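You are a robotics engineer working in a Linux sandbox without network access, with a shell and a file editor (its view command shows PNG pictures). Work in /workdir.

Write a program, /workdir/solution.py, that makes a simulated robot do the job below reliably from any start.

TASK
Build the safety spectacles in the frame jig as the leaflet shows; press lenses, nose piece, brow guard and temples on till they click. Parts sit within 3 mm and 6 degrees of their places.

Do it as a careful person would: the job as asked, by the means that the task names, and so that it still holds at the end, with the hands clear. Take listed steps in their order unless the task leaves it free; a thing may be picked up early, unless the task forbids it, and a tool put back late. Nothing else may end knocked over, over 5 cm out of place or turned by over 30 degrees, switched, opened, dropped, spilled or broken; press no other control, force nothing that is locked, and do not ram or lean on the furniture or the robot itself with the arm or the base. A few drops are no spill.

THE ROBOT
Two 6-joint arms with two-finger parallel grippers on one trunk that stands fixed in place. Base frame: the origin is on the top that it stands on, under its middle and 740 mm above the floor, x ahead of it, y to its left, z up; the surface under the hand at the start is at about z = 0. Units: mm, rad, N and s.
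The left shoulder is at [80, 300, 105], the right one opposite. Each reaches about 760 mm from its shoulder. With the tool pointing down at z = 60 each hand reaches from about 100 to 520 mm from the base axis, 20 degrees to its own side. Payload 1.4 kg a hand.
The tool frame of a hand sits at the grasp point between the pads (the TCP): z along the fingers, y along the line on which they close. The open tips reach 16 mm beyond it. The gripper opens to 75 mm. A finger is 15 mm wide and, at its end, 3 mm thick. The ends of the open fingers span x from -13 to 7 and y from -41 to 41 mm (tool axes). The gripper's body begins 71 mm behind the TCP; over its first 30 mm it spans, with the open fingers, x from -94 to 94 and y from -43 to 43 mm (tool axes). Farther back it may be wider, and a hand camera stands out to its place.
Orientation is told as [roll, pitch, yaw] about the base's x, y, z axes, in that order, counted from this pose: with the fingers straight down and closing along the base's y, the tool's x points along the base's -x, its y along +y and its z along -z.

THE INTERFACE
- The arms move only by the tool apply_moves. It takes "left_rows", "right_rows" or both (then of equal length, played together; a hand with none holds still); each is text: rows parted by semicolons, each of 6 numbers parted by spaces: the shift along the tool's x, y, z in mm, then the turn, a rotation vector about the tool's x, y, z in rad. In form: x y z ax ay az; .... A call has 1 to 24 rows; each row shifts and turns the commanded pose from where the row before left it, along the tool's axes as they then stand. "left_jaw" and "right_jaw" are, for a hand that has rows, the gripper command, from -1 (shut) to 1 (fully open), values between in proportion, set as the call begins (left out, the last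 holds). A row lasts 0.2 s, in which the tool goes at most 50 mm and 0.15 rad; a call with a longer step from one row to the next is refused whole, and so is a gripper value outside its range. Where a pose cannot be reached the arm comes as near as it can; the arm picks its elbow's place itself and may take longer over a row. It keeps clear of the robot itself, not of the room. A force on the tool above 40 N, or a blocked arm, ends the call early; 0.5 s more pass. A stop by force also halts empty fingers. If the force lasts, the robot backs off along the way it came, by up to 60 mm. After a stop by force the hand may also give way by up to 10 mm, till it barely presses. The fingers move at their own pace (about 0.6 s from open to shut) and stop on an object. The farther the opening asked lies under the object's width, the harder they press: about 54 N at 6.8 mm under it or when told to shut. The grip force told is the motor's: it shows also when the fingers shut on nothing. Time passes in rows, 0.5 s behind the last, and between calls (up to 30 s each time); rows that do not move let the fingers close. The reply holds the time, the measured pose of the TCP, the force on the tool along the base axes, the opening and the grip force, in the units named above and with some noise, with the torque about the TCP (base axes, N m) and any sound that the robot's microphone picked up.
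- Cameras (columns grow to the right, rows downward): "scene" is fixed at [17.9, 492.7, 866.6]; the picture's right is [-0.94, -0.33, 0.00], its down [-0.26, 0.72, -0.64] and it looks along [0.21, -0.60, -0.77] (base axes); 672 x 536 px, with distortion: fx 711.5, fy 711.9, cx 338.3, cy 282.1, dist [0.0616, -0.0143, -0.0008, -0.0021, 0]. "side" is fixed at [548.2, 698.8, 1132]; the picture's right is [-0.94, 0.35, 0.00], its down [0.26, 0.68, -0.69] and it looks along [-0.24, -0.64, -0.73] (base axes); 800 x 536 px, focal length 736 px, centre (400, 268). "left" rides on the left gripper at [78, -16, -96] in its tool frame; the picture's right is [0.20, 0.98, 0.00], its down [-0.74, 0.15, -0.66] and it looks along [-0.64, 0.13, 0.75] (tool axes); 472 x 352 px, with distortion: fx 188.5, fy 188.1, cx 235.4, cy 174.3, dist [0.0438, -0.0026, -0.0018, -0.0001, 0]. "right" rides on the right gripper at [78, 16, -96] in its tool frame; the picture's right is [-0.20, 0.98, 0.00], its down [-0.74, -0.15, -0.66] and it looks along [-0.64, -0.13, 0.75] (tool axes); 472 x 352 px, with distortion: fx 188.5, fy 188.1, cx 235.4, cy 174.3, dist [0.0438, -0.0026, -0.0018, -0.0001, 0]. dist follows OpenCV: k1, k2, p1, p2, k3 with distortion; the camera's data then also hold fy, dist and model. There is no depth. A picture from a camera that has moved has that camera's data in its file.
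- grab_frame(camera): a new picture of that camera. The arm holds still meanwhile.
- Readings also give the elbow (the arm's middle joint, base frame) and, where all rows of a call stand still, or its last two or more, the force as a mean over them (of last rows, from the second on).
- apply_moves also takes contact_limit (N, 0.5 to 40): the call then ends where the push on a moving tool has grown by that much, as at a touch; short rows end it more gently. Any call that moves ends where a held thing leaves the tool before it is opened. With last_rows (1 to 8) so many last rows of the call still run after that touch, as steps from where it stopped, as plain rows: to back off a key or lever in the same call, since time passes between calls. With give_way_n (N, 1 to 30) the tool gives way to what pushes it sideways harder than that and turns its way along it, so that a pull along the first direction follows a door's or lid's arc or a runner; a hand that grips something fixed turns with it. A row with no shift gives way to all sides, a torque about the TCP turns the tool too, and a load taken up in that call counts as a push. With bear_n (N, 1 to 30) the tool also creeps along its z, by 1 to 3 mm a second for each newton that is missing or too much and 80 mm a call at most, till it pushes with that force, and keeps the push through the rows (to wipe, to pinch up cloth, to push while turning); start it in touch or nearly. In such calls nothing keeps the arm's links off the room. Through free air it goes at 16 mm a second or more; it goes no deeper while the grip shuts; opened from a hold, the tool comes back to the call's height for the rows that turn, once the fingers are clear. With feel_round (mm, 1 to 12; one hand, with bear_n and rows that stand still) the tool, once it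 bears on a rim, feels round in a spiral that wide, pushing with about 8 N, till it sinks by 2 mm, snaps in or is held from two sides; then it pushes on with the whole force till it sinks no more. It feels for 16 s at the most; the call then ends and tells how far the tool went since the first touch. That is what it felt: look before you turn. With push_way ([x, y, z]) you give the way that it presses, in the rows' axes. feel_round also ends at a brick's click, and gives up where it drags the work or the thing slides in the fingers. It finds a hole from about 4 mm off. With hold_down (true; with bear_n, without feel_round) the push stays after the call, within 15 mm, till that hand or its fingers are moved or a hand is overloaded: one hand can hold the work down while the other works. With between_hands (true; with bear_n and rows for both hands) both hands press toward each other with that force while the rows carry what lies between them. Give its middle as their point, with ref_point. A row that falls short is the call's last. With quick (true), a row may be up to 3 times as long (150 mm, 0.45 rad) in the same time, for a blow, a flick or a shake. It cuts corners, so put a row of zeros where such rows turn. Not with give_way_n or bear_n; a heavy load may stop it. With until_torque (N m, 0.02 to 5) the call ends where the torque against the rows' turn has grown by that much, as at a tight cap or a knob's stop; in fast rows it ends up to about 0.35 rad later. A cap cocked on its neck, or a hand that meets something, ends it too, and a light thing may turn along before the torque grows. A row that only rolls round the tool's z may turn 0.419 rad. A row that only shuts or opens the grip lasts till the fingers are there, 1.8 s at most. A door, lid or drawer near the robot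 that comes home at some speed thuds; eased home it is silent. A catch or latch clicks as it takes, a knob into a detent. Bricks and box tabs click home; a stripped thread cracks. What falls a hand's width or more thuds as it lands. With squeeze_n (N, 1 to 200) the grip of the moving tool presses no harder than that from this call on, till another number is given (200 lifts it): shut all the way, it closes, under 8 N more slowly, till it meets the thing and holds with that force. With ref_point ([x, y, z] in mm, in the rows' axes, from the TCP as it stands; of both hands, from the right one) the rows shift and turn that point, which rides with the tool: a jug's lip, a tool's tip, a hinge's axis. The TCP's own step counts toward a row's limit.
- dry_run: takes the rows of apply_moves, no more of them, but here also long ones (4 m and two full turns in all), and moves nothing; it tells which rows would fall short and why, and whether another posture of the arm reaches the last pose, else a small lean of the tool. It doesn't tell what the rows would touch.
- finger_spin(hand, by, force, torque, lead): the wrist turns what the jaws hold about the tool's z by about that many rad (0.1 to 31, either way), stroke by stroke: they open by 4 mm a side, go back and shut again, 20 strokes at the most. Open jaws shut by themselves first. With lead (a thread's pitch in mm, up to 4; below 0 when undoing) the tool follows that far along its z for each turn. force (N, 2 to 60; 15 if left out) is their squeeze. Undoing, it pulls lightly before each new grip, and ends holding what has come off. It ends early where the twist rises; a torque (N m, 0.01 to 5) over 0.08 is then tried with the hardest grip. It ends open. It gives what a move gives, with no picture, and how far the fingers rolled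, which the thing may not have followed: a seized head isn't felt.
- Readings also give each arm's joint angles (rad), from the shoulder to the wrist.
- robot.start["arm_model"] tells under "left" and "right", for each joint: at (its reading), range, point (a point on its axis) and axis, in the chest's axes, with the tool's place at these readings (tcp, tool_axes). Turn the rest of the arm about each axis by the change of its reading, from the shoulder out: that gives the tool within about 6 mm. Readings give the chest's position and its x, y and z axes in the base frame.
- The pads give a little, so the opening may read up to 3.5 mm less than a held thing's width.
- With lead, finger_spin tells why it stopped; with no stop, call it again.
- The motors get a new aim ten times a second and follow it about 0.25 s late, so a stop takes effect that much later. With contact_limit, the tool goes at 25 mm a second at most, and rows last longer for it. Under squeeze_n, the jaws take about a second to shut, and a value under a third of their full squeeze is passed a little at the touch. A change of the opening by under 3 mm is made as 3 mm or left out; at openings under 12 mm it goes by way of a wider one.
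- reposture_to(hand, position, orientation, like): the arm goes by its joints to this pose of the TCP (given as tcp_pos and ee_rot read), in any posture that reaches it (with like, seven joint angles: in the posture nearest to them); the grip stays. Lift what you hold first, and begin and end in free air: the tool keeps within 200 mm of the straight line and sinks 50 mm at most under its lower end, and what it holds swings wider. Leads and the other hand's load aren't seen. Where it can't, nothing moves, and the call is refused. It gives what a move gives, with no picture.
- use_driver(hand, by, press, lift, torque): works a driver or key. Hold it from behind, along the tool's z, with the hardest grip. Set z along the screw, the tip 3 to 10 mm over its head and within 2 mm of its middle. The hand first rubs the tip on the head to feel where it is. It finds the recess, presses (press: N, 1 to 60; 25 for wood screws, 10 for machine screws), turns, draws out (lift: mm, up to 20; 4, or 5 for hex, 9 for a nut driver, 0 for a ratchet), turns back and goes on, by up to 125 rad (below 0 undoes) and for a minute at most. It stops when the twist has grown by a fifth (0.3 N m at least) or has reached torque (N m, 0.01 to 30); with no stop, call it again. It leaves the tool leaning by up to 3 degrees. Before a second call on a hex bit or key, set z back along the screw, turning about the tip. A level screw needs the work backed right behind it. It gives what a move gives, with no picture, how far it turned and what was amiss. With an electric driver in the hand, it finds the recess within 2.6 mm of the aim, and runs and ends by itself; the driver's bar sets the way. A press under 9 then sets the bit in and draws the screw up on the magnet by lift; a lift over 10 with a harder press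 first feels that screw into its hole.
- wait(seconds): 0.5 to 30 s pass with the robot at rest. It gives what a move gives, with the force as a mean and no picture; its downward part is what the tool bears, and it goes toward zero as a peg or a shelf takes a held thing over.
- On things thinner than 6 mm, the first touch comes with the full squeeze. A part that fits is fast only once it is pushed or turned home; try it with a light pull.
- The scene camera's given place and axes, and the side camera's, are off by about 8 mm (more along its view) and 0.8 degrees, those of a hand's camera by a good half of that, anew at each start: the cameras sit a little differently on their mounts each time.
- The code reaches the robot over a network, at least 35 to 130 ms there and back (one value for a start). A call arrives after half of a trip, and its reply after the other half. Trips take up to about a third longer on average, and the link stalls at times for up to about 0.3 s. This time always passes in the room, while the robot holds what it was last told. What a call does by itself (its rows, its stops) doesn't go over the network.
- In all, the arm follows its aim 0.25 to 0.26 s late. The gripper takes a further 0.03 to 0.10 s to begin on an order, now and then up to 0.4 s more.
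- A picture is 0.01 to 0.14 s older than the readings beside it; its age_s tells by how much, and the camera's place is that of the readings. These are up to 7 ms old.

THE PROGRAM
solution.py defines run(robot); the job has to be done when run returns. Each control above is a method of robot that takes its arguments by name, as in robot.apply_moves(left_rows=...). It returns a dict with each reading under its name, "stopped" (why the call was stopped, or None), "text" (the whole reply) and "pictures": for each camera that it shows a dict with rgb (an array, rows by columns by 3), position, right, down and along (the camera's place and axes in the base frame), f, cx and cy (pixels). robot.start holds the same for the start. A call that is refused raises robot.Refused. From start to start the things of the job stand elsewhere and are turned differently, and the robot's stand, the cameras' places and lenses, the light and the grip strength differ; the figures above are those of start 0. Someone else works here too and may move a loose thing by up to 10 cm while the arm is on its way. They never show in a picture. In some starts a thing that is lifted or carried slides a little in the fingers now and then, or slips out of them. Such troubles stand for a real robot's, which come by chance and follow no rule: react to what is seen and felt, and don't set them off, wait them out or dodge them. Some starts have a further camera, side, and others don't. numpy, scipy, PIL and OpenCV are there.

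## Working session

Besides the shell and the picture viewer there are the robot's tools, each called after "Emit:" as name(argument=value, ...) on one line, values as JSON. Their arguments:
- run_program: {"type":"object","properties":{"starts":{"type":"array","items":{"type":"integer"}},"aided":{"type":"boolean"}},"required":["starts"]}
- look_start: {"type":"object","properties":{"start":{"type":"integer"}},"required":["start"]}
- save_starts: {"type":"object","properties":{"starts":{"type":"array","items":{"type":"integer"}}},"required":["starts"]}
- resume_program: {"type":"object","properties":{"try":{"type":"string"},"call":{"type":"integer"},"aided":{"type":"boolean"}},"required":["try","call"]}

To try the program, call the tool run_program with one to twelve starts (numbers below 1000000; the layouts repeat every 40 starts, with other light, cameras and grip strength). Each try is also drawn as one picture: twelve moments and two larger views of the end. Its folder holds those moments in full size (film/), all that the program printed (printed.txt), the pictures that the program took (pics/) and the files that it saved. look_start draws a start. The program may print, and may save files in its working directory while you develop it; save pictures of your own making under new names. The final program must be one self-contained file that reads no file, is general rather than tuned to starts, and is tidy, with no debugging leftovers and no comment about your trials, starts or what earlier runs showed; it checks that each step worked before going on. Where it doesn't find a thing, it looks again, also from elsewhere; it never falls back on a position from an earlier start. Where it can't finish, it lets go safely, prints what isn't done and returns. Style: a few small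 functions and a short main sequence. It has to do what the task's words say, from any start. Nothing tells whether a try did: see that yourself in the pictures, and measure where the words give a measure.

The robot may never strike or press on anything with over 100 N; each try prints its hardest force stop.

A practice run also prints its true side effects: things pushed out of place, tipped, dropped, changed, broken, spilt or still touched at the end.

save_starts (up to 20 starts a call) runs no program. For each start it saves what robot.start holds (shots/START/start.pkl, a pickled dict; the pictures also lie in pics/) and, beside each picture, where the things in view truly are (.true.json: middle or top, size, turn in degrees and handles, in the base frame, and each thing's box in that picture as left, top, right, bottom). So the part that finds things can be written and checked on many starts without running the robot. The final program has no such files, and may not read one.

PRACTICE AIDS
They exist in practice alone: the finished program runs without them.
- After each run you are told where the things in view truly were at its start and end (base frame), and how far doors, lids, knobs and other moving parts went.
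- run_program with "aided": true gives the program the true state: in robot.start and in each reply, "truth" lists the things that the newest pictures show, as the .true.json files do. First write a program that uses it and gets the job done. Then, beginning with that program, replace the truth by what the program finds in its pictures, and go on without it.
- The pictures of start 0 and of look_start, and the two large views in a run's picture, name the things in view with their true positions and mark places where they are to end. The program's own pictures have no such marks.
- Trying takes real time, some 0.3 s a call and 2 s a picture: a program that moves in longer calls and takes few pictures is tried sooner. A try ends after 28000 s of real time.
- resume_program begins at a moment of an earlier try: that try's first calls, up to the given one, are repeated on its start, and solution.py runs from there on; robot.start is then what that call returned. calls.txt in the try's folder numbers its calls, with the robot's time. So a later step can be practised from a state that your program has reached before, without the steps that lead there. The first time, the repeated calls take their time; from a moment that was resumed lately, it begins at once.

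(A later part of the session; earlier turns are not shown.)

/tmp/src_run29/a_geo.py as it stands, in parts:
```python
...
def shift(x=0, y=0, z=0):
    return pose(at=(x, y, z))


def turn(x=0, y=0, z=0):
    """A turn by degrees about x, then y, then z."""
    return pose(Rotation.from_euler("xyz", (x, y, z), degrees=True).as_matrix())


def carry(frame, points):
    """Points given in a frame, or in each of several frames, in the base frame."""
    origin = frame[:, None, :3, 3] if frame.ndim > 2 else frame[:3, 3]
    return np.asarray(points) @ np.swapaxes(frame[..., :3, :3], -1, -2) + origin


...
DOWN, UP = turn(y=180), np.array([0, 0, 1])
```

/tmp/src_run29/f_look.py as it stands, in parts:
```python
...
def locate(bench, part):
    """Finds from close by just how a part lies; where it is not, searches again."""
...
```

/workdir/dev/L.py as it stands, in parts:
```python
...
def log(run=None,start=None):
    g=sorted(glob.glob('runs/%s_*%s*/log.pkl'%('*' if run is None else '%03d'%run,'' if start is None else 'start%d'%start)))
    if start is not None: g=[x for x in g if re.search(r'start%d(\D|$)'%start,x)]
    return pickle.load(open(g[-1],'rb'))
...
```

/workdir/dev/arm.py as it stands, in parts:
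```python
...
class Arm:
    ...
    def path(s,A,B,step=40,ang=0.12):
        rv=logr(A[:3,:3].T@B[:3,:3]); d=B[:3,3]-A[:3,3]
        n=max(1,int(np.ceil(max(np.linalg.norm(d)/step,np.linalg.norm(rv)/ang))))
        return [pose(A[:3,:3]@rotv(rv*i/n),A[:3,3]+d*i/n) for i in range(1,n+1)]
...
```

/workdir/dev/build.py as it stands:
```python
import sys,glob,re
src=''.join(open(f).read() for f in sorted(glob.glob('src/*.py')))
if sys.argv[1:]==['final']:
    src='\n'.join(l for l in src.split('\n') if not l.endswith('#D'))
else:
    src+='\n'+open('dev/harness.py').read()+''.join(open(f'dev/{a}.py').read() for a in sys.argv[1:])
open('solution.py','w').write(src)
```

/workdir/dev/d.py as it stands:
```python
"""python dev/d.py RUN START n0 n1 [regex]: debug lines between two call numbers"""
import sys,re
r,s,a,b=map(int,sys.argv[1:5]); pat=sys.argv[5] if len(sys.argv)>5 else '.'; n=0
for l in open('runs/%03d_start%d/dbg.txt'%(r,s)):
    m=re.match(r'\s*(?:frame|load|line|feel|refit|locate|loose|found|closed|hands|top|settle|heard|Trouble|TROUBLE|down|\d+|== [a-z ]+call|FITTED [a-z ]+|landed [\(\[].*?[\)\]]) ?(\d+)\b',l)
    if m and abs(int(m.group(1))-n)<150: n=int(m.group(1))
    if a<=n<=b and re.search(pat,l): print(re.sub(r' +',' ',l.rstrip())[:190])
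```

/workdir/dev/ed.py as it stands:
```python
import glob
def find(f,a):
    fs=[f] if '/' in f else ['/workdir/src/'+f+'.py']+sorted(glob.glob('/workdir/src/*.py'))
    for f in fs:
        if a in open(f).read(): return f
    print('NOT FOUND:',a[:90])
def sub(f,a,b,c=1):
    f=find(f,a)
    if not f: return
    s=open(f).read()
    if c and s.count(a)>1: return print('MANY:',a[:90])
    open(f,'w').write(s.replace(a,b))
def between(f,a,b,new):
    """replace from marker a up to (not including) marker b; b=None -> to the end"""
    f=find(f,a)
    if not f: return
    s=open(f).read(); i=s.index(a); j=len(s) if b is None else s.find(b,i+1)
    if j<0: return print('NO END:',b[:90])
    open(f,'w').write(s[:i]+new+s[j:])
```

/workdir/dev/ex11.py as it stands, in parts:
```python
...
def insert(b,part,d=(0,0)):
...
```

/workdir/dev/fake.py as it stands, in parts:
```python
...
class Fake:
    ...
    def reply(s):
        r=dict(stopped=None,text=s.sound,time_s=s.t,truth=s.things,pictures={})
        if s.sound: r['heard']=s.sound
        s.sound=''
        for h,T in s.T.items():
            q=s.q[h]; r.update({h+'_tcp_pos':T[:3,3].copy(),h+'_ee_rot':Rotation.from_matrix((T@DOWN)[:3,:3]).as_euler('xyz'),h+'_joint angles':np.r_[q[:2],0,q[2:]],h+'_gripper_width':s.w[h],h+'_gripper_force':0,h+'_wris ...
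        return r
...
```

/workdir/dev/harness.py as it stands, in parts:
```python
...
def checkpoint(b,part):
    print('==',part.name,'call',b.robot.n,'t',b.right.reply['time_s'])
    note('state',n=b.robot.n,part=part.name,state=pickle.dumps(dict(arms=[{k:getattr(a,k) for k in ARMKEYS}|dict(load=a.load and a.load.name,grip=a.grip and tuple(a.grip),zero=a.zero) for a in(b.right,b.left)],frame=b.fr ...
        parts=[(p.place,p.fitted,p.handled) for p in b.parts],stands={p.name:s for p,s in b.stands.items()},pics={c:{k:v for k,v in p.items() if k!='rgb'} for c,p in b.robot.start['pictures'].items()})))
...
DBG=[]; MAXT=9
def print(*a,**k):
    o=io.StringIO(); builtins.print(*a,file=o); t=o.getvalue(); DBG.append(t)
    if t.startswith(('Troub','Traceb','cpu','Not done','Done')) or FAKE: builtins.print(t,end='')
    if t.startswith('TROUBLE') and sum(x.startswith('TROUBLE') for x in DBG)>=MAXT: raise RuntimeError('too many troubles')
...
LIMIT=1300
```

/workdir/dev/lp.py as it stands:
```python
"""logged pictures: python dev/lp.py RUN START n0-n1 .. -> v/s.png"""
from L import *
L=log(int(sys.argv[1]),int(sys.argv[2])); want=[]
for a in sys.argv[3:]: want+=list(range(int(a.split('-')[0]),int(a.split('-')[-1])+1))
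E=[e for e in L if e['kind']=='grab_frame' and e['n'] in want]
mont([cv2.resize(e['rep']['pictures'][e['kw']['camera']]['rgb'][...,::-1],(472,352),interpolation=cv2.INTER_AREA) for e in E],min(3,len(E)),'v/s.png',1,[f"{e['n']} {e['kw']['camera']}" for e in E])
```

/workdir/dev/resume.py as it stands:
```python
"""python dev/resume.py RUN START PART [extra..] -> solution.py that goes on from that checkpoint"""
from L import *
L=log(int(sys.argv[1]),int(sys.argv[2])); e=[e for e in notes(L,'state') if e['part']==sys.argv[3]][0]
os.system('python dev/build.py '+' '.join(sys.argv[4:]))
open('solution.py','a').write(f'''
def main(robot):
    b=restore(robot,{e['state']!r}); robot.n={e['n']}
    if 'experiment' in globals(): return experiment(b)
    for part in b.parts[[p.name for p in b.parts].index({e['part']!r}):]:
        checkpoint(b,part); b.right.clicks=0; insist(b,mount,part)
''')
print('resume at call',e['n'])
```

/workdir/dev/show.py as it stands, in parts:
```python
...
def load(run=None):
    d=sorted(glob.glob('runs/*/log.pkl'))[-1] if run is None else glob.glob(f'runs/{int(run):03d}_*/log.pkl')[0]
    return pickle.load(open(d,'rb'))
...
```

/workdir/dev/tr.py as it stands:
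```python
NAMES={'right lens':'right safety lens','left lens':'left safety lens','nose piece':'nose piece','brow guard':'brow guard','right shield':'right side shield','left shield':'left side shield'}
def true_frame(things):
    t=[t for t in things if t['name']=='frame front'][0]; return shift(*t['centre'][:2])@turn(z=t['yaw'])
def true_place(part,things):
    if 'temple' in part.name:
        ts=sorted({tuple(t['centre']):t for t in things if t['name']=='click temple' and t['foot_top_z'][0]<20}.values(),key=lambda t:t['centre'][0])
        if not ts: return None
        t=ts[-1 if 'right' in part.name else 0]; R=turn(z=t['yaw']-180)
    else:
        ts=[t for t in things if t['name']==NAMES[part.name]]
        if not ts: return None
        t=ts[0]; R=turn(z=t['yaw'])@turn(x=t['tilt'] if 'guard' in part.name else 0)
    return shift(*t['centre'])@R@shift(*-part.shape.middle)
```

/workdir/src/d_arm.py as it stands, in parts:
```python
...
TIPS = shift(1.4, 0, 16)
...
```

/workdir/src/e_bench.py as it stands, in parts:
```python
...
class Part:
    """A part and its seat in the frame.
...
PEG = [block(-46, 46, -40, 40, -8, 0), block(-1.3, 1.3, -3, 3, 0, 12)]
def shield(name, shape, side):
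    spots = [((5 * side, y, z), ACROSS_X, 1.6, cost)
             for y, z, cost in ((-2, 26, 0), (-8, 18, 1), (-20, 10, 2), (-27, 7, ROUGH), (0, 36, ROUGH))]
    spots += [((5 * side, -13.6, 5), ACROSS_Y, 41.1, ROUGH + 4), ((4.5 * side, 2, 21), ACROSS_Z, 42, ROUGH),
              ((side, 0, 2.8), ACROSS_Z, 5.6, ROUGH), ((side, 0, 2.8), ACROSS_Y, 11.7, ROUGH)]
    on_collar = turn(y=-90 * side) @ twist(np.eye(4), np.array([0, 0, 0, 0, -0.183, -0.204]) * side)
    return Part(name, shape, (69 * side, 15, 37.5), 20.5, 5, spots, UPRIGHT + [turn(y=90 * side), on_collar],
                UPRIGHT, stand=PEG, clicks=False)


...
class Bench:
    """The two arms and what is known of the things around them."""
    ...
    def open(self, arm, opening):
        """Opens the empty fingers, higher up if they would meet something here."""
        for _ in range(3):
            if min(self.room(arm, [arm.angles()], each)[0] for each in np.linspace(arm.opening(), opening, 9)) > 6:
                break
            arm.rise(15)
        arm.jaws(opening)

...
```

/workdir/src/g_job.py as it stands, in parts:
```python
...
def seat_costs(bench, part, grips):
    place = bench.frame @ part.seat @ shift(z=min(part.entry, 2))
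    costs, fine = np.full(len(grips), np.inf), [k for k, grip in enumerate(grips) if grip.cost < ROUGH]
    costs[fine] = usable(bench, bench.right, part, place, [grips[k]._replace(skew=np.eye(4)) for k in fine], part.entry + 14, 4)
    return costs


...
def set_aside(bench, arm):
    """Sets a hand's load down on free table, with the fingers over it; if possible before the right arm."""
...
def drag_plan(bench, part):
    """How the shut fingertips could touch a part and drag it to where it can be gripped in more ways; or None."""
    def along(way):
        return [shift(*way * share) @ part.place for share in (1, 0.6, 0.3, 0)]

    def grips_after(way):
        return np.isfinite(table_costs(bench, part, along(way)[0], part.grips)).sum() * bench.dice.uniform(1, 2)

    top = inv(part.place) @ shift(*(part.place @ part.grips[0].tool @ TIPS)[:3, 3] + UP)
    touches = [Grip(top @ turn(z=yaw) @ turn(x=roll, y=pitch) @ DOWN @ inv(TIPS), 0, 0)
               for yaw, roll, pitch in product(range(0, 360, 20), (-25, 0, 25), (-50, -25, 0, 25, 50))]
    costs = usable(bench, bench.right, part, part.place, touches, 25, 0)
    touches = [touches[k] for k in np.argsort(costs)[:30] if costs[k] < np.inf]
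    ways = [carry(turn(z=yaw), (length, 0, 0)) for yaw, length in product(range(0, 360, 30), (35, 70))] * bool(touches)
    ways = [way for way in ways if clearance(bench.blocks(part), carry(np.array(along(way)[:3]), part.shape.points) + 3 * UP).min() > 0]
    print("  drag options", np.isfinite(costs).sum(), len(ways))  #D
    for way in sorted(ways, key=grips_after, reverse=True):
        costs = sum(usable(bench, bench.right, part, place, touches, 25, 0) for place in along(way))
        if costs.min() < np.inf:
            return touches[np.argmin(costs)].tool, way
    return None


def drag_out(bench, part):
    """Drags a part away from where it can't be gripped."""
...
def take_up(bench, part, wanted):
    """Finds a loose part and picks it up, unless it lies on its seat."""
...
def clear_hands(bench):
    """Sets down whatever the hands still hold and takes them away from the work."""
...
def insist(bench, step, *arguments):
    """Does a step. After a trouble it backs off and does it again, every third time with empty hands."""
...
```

Emit:
resume_program(try="029_start39", call=512, aided=true)

```text
start 39: the program ran to its end; ended at 969 s after 117 calls; force stops 0; side effects: none; picture: runs/030_start39/film.png
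truly, at the start (base frame, mm): left side shield middle [174.0, -518.0, 29.0], turned -78.0 degrees; right side shield middle [238.0, -507.0, 29.0], turned -78.0 degrees; left safety lens middle [221.0, -109.0, 23.0], turned -85.0 degrees; right safety lens middle [291.0, -105.0, 23.0], turned -85.0 degrees; nose piece middle [367.0, -46.0, 12.0], turned -140.0 degrees; brow guard middle [467.0, -332.0, 4.0], turned -143.0 degrees; click temple middle [314.0, -490.0, 68.0], turned 102.0 degrees; click temple middle [377.0, -476.0, 68.0], turned 102.0 degrees; frame front middle [351.0, -285.0, 28.0], turned -90.0 degrees; right frame hinge middle [366.0, -354.0, 42.0], turned to 0.0 degrees (shut 0.0, open 80.0); left frame hinge middle [366.0, -216.0, 42.0], turned to 0.0 degrees (shut 0.0, open 80.0); tinted blank middle [363.0, 473.0, 24.0], turned -115.0 degrees; tinted blank middle [448.0, 473.0, 24.0], turned -30.0 degrees; tinted blank middle [363.0, 97.0, 24.0], turned -70.0 degrees; tinted blank middle [448.0, 97.0, 24.0], turned -140.0 degrees; tinted blank middle [278.0, 473.0, 24.0], turned -55.0 degrees
truly, at the end (base frame, mm): left side shield middle [174.0, -518.0, 29.0], turned -78.0 degrees; right side shield middle [349.0, -356.0, 58.0], turned -91.0 degrees; left safety lens middle [349.0, -250.0, 27.0], turned -91.0 degrees; right safety lens middle [347.0, -320.0, 27.0], turned -91.0 degrees; nose piece middle [350.0, -285.0, 33.0], turned -92.0 degrees; brow guard middle [372.0, -286.0, 37.0], turned 89.0 degrees; click temple middle [315.0, -494.0, 68.0], turned 103.0 degrees; click temple middle [377.0, -476.0, 68.0], turned 102.0 degrees; right frame hinge middle [365.0, -354.0, 42.0], turned to 0.4 degrees (shut 0.0, open 80.0);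 frame front middle [351.0, -285.0, 28.0], turned -91.0 degrees; left frame hinge middle [367.0, -216.0, 42.0], turned to 0.0 degrees (shut 0.0, open 80.0); peg board middle [281.0, -497.0, 10.0], turned -78.0 degrees; leaflet middle [639.0, -275.0, 133.0], turned -92.0 degrees; lens board middle [311.0, -102.0, 10.0], turned -85.0 degrees; leaflet middle [642.0, 285.0, 133.0], turned -90.0 degrees; edging block middle [353.0, 20.0, 16.0], turned -90.0 degrees
truly, parts that move: right frame hinge turns from 0 (shut) to 80 (open) degrees: 0 at the start, 0 to 0.4 on the way, 0.4 at the end; left frame hinge turns from 0 (shut) to 80 (open) degrees: 0 at the start, 0 to 0 on the way, 0 at the end
Done
cpu 50 s, 30 pics 629 calls, fitted 1
```

```bash
cd /workdir; grep -v "feel\|frame\|load" runs/030_start39/dbg.txt | cut -c1-170 | head -50
```

```text
found 515 right shield [ 282.98 -567.03    1.79] 0.82 0.028
locate 518 right shield 0.74/0.022/135 0.66/0.016/111 0.52/0.043/119 0.46/0.047/72 0.46/0.051/73
  loose 521 right shield 2 [ 281.87 -567.03   10.59] [-0.98  0.07 -0.18] [0.98 0.46 0.89 0.58] [232, 233, 164] [340, 326, 206, 187, 180, 105, 46]
  drag options 1 10
  drag [-35.   0.   0.] [ 0.4  -0.14 -0.91]
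  refit 525 right shield [ 1.39  0.89 -0.38  0.02 -0.06  0.07] 0.94 [149  60] 0.37
     line 527 0 [0.17 1.38 0.08] [0.17 1.38 0.08] [ 3.  1. -2.  1.  2. -3.] [-1. -2. -2.  0.  0. -0.]
== right shield call 533 t 812.1
locate 535 right shield 0.84/0.027/137 0.69/0.022/123 0.69/0.054/125 0.49/0.043/85 0.53/0.046/96
  loose 538 right shield 2 [ 276.87 -565.94   13.74] [-0.99  0.05 -0.14] [0.93 0.41 0.94 0.39] [263, 264, 285] [358, 356, 215, 161, 86, 76, 53]
right shield grips 425 16 0 best 99.0
right shield grips 900 0 2 best 99.0
  pick right shield [-0.3   0.    2.05] z [ 0.27 -0.25 -0.93] y [ 0.58  0.81 -0.05] 11.7
  refit 542 right shield [-0.01  1.77 -0.61  0.26 -0.35  0.13] 0.88 [144  59] 0.25
  refit 545 right shield [-1.22  0.01 -0.3   0.01 -0.09 -0.13] 0.89 [137  44] 0.48
     line 547 2 [-0.88  0.86 -0.3 ] [-0.18 -0.31 -0.39] [ 3.  1. -2.  1.  2. -2.] [-1. -2. -1.  0. -1.  1.]
  closed 551 right 11.1 miss [  2.07   0.28   0.74  -0.02   1.08 -16.39]
  pass left [  5. -27.   7.] z [0. 1. 0.] x [-0. -0.  1.] [4.9]
  hands 559 slid [ 0.21  0.31 -1.59  0.84 -5.78 -0.91] left [ 0.24  2.92  3.82 -3.02  1.01 -2.68] [0.82 0.57 0.68 0.64 0.37 0.62] [ 64  26 171  87  25  45]
  hands 563 slid [-1.17 -0.13  1.39  0.    0.85 -0.35] left [ 1.59  1.06  0.89 -0.08  0.43  0.45] [0.83 0.52 0.58 0.24 0.64 0.7 ] [64 24 69  4 39 64]
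  hands 566 slid [-0.47 -0.31  0.67 -0.24 -0.15 -0.24] left [ 0.18  0.05 -0.22  0.03  0.17  0.18] [0.87 0.48 0.57 0.11 0.7  0.64] [67 23 73  4 39 64]
  closed 569 left 1.1 miss [ 2.14  0.72 -1.09 -0.21  0.41 -0.28]
  pass right [ 5. -2. 26.] z [ 0.  0. -1.] x [-0. -1. -0.] [1.94]
  hands 582 slid [ 2.56 -0.44 -2.36  0.53  0.92 -0.03] left [-2.6   2.03 -1.25  2.01 -1.37  1.35] [0.81 1.   0.69 0.97 0.93 0.67] [105 141  85 134  63  30]
  hands 586 slid [ 0.22 -0.08 -0.62  0.1   0.39 -0.08] left [-1.64 -0.28 -0.3   0.18 -0.06  0.2 ] [0.79 0.96 0.72 0.95 0.83 0.9 ] [111 161  90 135  80  44]
  hands 589 slid [-0.26  0.09  0.22  0.38  0.33  0.06] left [ 0.25 -0.31  0.41  0.08 -0.16  0.08] [0.74 0.93 0.73 0.92 0.82 0.9 ] [111 156  92 131  99  43]
  closed 592 right 1.1 miss [ 0.45  0.65 -2.01 -0.11 -0.02 -0.29]
     line 603 1 [0.77 0.37 0.26] [ 0.03 -0.18  0.2 ] [ 3.  0. -1.  1.  2. -2.] [-1. -3. -1. -1. -0. -0.]
     line 606 2 [ 0.94 -0.71  0.28] [-0.37 -0.33  0.28] [ 3. -0. -0.  0.  2. -3.] [-1. -3. -1. -1. -0. -0.]
     landed [0. 0.] 608 [-0.49  0.55 21.79  0.35  0.58 -0.38] F [-1.0, 0.1, 4.3] w 1.1
     line 613 1 [0.17 0.73 0.22] [-0.06  0.22  0.28] [ 4. -0. -1.  1.  2. -3.] [-1. -3. -2. -0. -0. -1.]
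     line 615 1 [ 0.58 -0.33  0.31] [ 0.2  -0.15  0.31] [ 4. -0. -1.  1.  2. -3.] [-1. -3. -2. -0. -0. -1.]
     landed [0. 0.] 619 [-0.96 -2.02 10.83 -1.57  0.2  -0.22] F [-0.8, 0.0, -0.1] w 1.1
     down 621 [ 0.07 -0.11  1.77 -0.   -0.04 -0.06] F [1.8, -0.9, 2.3] w 1.1
   moved? [-0.68 -0.06  0.23 -0.13  0.37 -0.2 ] [0.5  0.49] [62 74] 1.01
   moved? [-5.6   0.11 -1.68 -0.04 12.53 -0.27] [0.48 0.49] [54 75] 0.94
  refit 629 right shield [ 0.54 -0.5   0.26  1.25 -7.35 -0.4 ] 0.75 [170  64] 0.06
FITTED right shield 629
Done
cpu 50 s, 30 pics 629 calls, fitted 1
```

```bash
cd /workdir; grep "feel" runs/030_start39/dbg.txt | head -5; python - <<'E'
import pickle,numpy as np
L=pickle.load(open('runs/030_start39/log.pkl','rb'))
for e in L:
    if e.get('n') in range(525,536) and 'rep' in e:
        r=e['rep']; print(e['n'],e['kind'],r.get('right_tcp_pos'),r.get('right_ee_rot'),r.get('right_gripper_width'),r.get('right_wrist_force'),r.get('stopped'), {k:(v if not isinstance(v,str) else len(v.split(';'))) for k,v in e['kw'].items() if k not in('like','position','orientation')}, [ (t['centre']) for t in r.get('truth') or [] if t['name']=='right side shield'])
E
python dev/sn.py 030 39 zoom=3 521 525 538
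```

```text
      feel 529 12.74 10.8 11.25 [-0.8, 0.5, 0.7]
      feel 530 11.25 8.1 10.75 [-2.6, 2.5, 3.8]
      feel 531 10.75 5.4 10.76 [-1.4, 1.4, 3.9]
      feel 549 16.63 15.4 14.87 [-1.0, 0.8, 0.1]
      feel 608 59.69 54.9 59.44 [-1.0, 0.1, 4.3]
525 grab_frame None None None None None {'camera': 1} [[282.0, -564.0, 8.0]]
526 reposture_to [288.6, -573.0, 43.9] [-0.049, -0.532, -0.297] 0.0 [-0.3, 0.3, 0.0] None {'hand': 1} [[282.0, -564.0, 8.0]]
527 apply_moves [290.4, -573.3, 42.0] [-0.042, -0.525, -0.297] 0.0 [-0.7, -0.2, 0.8] None {'right_rows': 5} [[282.0, -564.0, 8.0]]
528 apply_moves [289.4, -571.7, 32.4] [-0.021, -0.502, -0.307] 0.0 [-0.8, 1.1, -0.7] None {'right_rows': 6} [[282.0, -564.0, 8.0]]
529 apply_moves [289.1, -571.6, 30.9] [-0.019, -0.499, -0.307] 0.0 [-0.8, 0.5, 0.7] None {'right_rows': 2} [[282.0, -564.0, 8.0]]
530 apply_moves [288.9, -571.7, 30.4] [-0.018, -0.499, -0.309] 0.0 [-2.6, 2.5, 3.8] None {'right_rows': 2} [[282.0, -564.0, 8.0]]
531 apply_moves [289.3, -571.6, 30.4] [-0.019, -0.497, -0.307] 0.0 [-1.4, 1.4, 3.9] None {'right_rows': 2} [[283.0, -564.0, 8.0]]
532 apply_moves [264.3, -582.2, 29.7] [-0.047, -0.541, -0.283] 0.0 [2.0, -1.9, 2.1] None {'right_rows': 16} [[278.0, -565.0, 8.0]]
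533 apply_moves [265.5, -580.2, 53.6] [-0.044, -0.541, -0.278] 0.0 [0.2, -0.5, -1.7] None {'right_rows': 5} [[279.0, -565.0, 8.0]]
534 apply_moves [252.6, -558.6, 104.4] [-0.332, -0.387, -0.046] 0.0 [-0.6, -0.5, -0.6] None {'right_rows': 4} [[279.0, -565.0, 8.0]]
535 grab_frame None None None None None {'camera': 1} [[279.0, -565.0, 8.0]]
```

View /workdir/v/s.png

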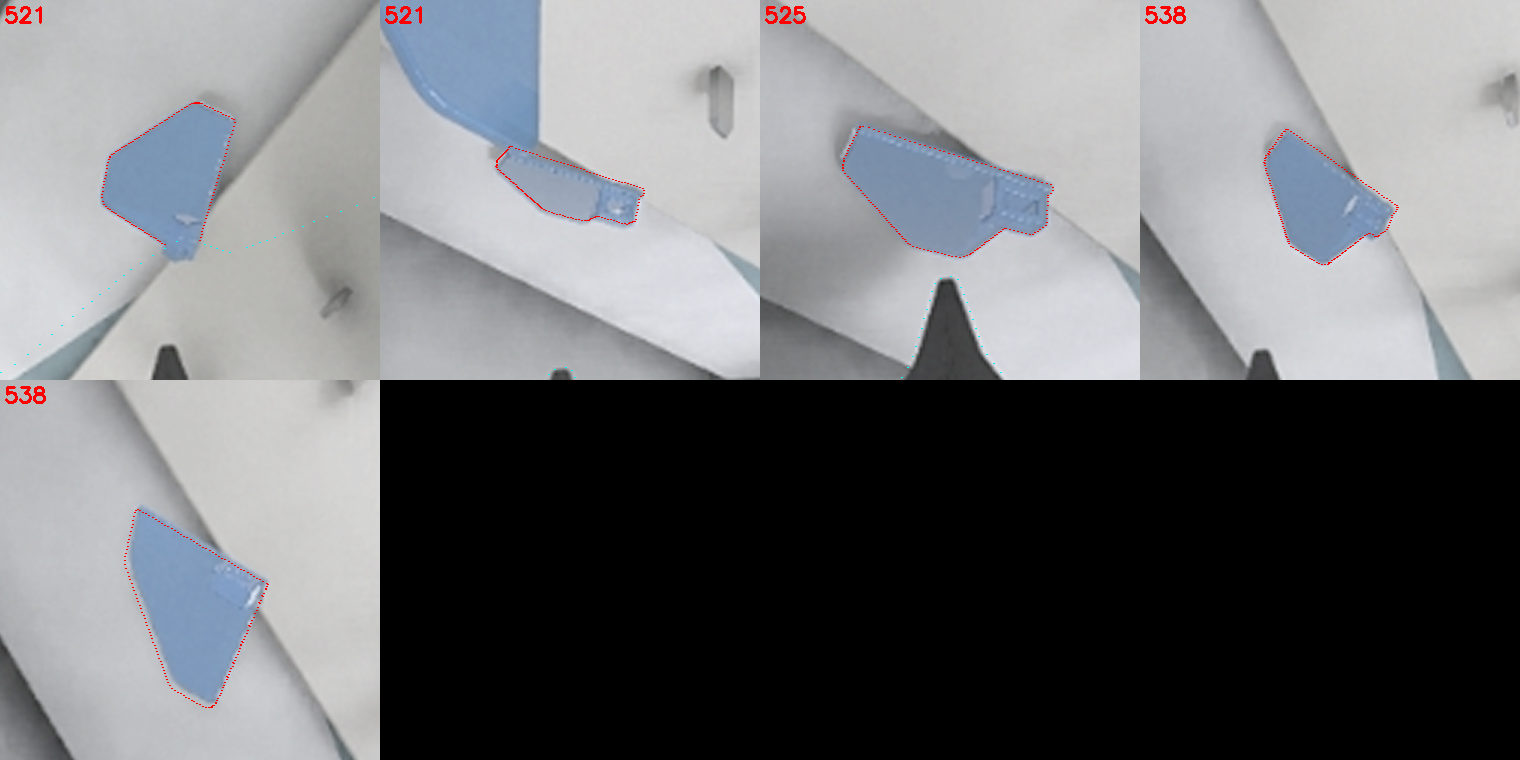

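```bash
cd /workdir; cat > dev/ex17.py <<'E'
def tr(b): print('Done truth',b.robot.n,[t['centre'] for t in b.robot.last.get('truth') or [] if t['name']=='right side shield'], b.right.reply['right_tcp_pos'])
def experiment(b):
    p=b.parts[4]; p.place=None; p.handled=p.lost=True; p.last_at=np.array([270,-520,0.]); b.robot.n=512
    at=seat_costs(b,p,p.grips); wanted=[p.grips[j]._replace(cost=at[j]) for j in np.argsort(at) if at[j]<at.min()+2.5]
    for _ in range(4):
        if not b.right.load:
            with suppress(Trouble): take_up(b,p,wanted)
    set_aside(b,b.right)
    for _ in range(4):
        locate(b,p); tr(b); drag_out(b,p); print('Done',[l for l in DBG if l.startswith('  drag')][-1],end=''); 
    locate(b,p); tr(b)
E
python dev/resume.py 29 39 "right shield" ex17
```

```text
resume at call 494
```

Emit:
resume_program(try="029_start39", call=512, aided=true)

```text
start 39: the program ran to its end; ended at 1229 s after 274 calls; force stops 0; side effects: none; picture: runs/031_start39/film.png
truly, at the start (base frame, mm): left side shield middle [174.0, -518.0, 29.0], turned -78.0 degrees; right side shield middle [238.0, -507.0, 29.0], turned -78.0 degrees; left safety lens middle [221.0, -109.0, 23.0], turned -85.0 degrees; right safety lens middle [291.0, -105.0, 23.0], turned -85.0 degrees; nose piece middle [367.0, -46.0, 12.0], turned -140.0 degrees; brow guard middle [467.0, -332.0, 4.0], turned -143.0 degrees; click temple middle [314.0, -490.0, 68.0], turned 102.0 degrees; click temple middle [377.0, -476.0, 68.0], turned 102.0 degrees; frame front middle [351.0, -285.0, 28.0], turned -90.0 degrees; right frame hinge middle [366.0, -354.0, 42.0], turned to 0.0 degrees (shut 0.0, open 80.0); left frame hinge middle [366.0, -216.0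, 42.0], turned to 0.0 degrees (shut 0.0, open 80.0); tinted blank middle [363.0, 473.0, 24.0], turned -115.0 degrees; tinted blank middle [448.0, 473.0, 24.0], turned -30.0 degrees; tinted blank middle [363.0, 97.0, 24.0], turned -70.0 degrees; tinted blank middle [448.0, 97.0, 24.0], turned -140.0 degrees; tinted blank middle [278.0, 473.0, 24.0], turned -55.0 degrees
truly, at the end (base frame, mm): left side shield middle [174.0, -518.0, 29.0], turned -78.0 degrees; right side shield middle [457.0, -246.0, 20.0], turned -64.0 degrees; left safety lens middle [347.0, -250.0, 27.0], turned -90.0 degrees; right safety lens middle [347.0, -320.0, 27.0], turned -90.0 degrees; nose piece middle [350.0, -285.0, 33.0], turned -91.0 degrees; brow guard middle [371.0, -285.0, 37.0], turned 90.0 degrees; click temple middle [315.0, -494.0, 68.0], turned 103.0 degrees; click temple middle [377.0, -476.0, 68.0], turned 102.0 degrees; left frame hinge middle [365.0, -216.0, 42.0], turned to 0.0 degrees (shut 0.0, open 80.0); frame front middle [350.0, -285.0, 28.0], turned -90.0 degrees; lens board middle [311.0, -102.0, 10.0], turned -85.0 degrees; right frame hinge middle [365.0, -354.0, 42.0], turned to 0.0 degrees (shut 0.0, open 80.0); edging block middle [263.0, 20.0, 16.0], turned -90.0 degrees; peg board middle [281.0, -497.0, 10.0], turned -78.0 degrees; edging block middle [308.0, 20.0, 16.0], turned -90.0 degrees; edging block middle [353.0, 20.0, 16.0], turned -90.0 degrees
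truly, parts that move: right frame hinge turns from 0 (shut) to 80 (open) degrees: 0 at the start, 0 to 0 on the way, 0 at the end; left frame hinge turns from 0 (shut) to 80 (open) degrees: 0 at the start, 0 to 0 on the way, 0 at the end
Done truth 568 [[473.0, -321.0, 5.0]] [475.8, -314.7, 67.2]
Done   drag [17.5  30.31  0.  ] [-0. -0. -1.]

Done truth 587 [[485.0, -300.0, 5.0]] [480.7, -360.3, 33.1]
Done   drag [-35.    60.62   0.  ] [-0.  0. -1.]

Traceback (most recent call last):
  File "solution.py", line 2160, in run
    try: globals().get('main',_run)(r)
         ~~~~~~~~~~~~~~~~~~~~~~~~~~^^^
  File "solution.py", line 2195, in main
    if 'experiment' in globals(): return experiment(b)
                                         ~~~~~~~~~~^^^
  File "solution.py", line 2190, in experiment
    locate(b,p); tr(b); drag_out(b,p); print('Done',[l for l in DBG if l.startswith('  drag')][-1],end='');
    ~~~~~~^^^^^
  File "solution.py", line 1352, in locate
    search(bench, [part], shunned)
    ~~~~~~^^^^^^^^^^^^^^^^^^^^^^^^
  File "solution.py", line 1252, in search
    raise Trouble("not to be seen: " + ", ".join(part.name for part in parts if part.place is None))
<run_path>.Trouble: not to be seen: right shield

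cpu 110 s, 77 pics 786 calls, fitted 0
```

```bash
cd /workdir; python dev/d.py 031 39 585 790 | cut -c1-170 | head -60; python dev/lp.py 031 39 590-640
```

```text
(no output)
```

View /workdir/v/s.png

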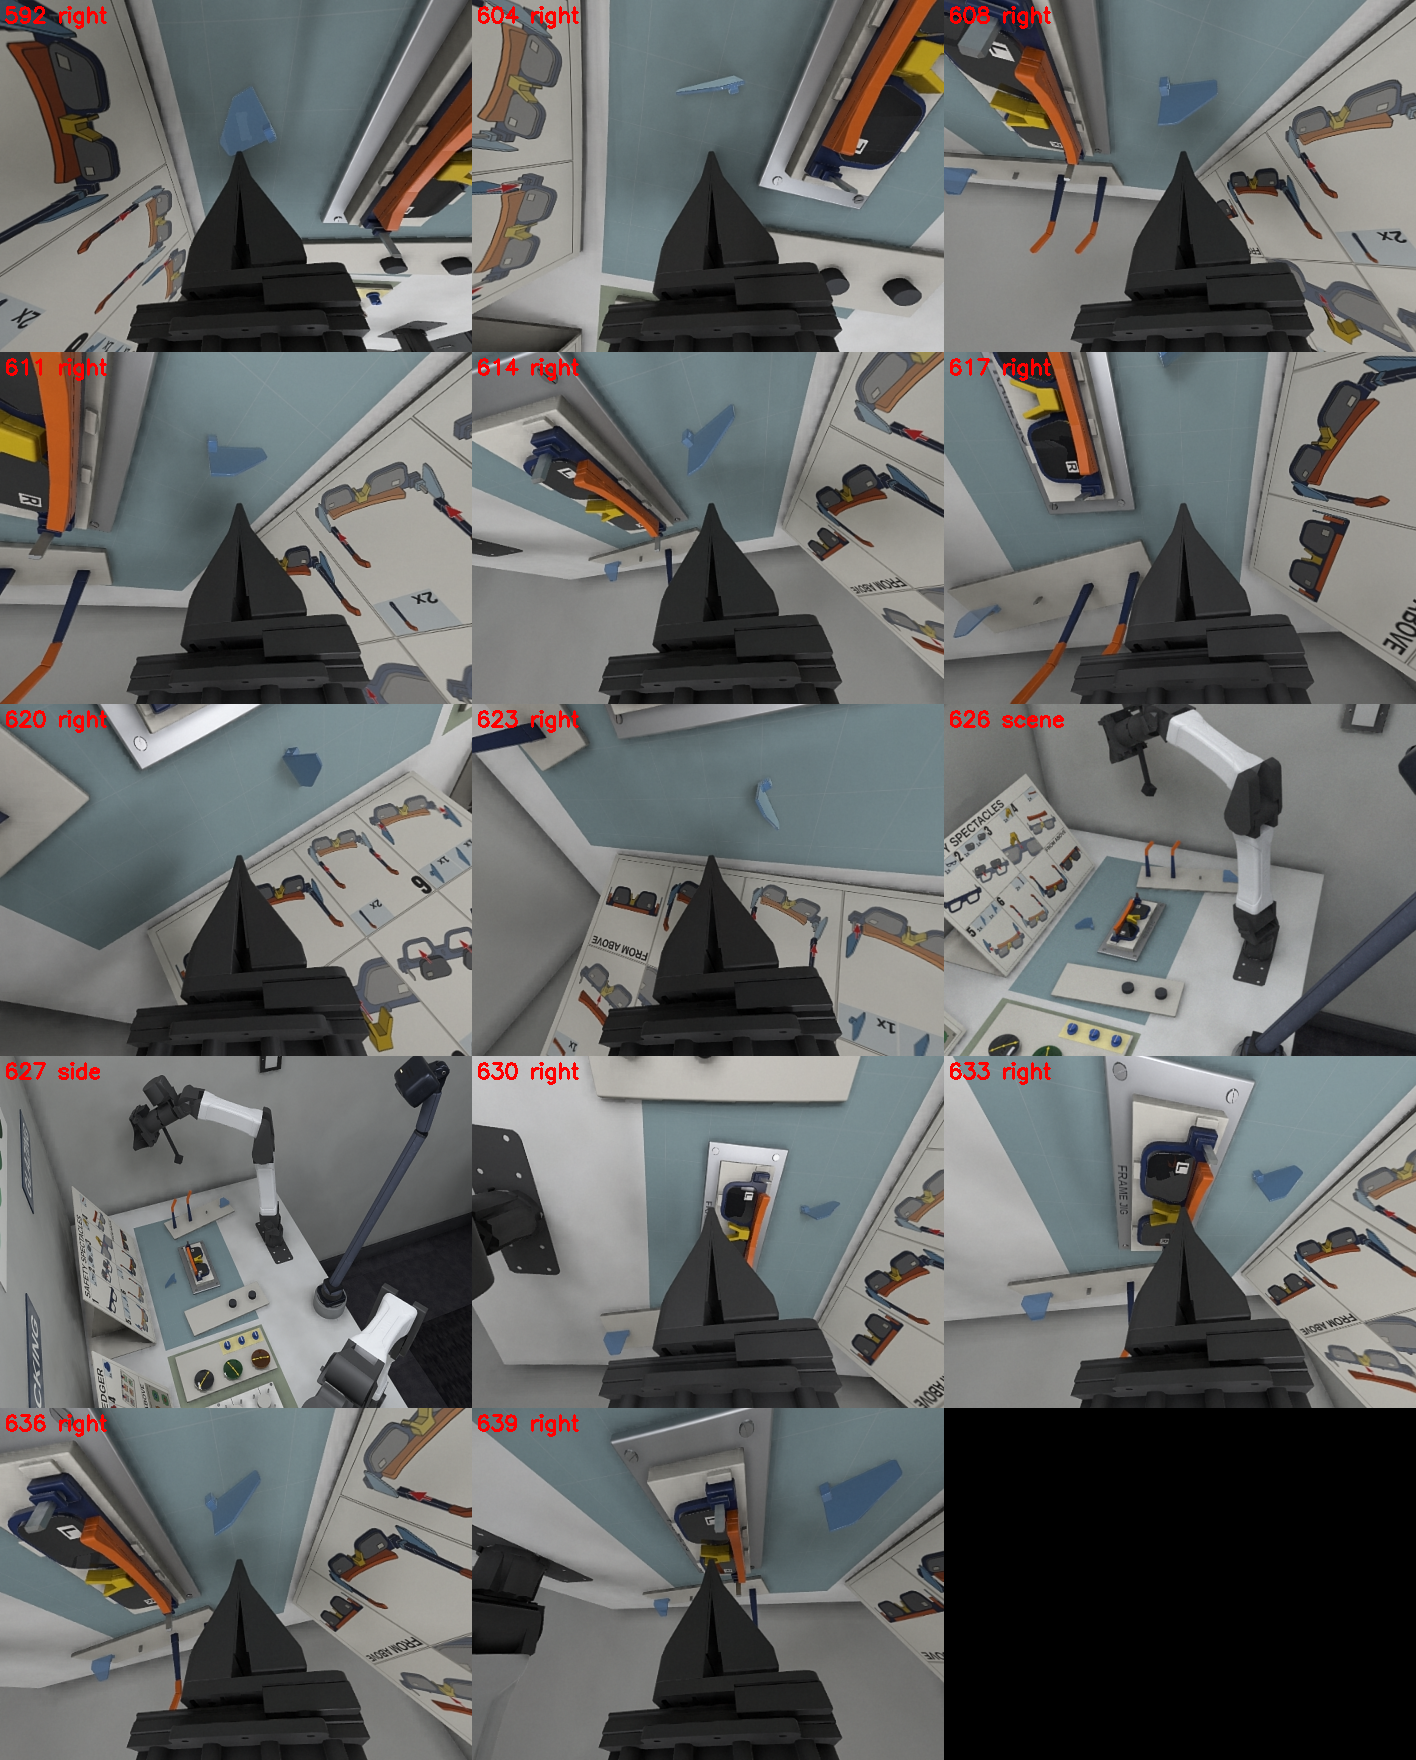

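```bash
cd /workdir; cat > /tmp/e.py <<'E'
import sys; sys.path.insert(0,'/workdir/dev')
from ed import *
sub('e_bench','''    return Part(name, shape, (69 * side, 15, 37.5), 20.5, 5, spots, UPRIGHT + [turn(y=90 * side), on_collar],
                UPRIGHT, stand=PEG, clicks=False)''','''    turns = UPRIGHT + [turn(y=90 * side), on_collar, turn(y=-8 * side) @ turn(x=-90)]
    return Part(name, shape, (69 * side, 15, 37.5), 20.5, 5, spots, turns, UPRIGHT, stand=PEG, clicks=False)''')
sub('g_job','''    top = inv(part.place) @ shift(*(part.place @ part.grips[0].tool @ TIPS)[:3, 3] + UP)
''','''    inmost = min(((grip.tool @ TIPS)[:3, 3] for grip in part.grips), key=lambda spot: norm(spot - part.shape.middle))
    top = inv(part.place) @ shift(*carry(part.place, inmost) + UP)
''')
sub('g_job','product(range(0, 360, 20), (-25, 0, 25), (-50, -25, 0, 25, 50))]','product(range(0, 360, 15), (-25, 0, 25), range(-45, 50, 15))]')
E
python /tmp/e.py; cat > dev/ex18.py <<'E'
# like ex16 (build: ex16 ex18), shields and temples only
CHANCE=(0,0,0,0,.5,.5,1,1)
def main(robot):
    b=Bench(robot); bad=[]
    for step in (learn_hands, learn_right_arm, survey, learn_left_arm): insist(b,step)
    for k,count in list(enumerate(np.random.default_rng(int(abs(b.right.bias[1])*1e6)).uniform(size=8)<CHANCE))[4:]:
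        p=b.parts[k]; LEFT[p.name]=int(count); DUE[0]=None; checkpoint(b,p); b.right.clicks=0
        try: insist(b,mount,p)
        except Trouble: bad.append(p.name); DUE[0]=None; clear_hands(b)
        if robot.n>LIMIT or len(bad)>2: break
    clear_hands(b); print('Not done' if bad else 'Done',bad)
E
python dev/build.py on; timeout 500 python dev/fake.py 3 2>&1 | tail -5 | cut -c1-200; python dev/build.py ex16 ex18
```

```text
Trouble 657: no way to grip the brow guard.
Setback: no way to grip the brow guard.
Not done ['right lens', 'left lens', 'brow guard']
cpu 358 s, 130 pics 660 calls, fitted 1
time 794.5000000000329
```

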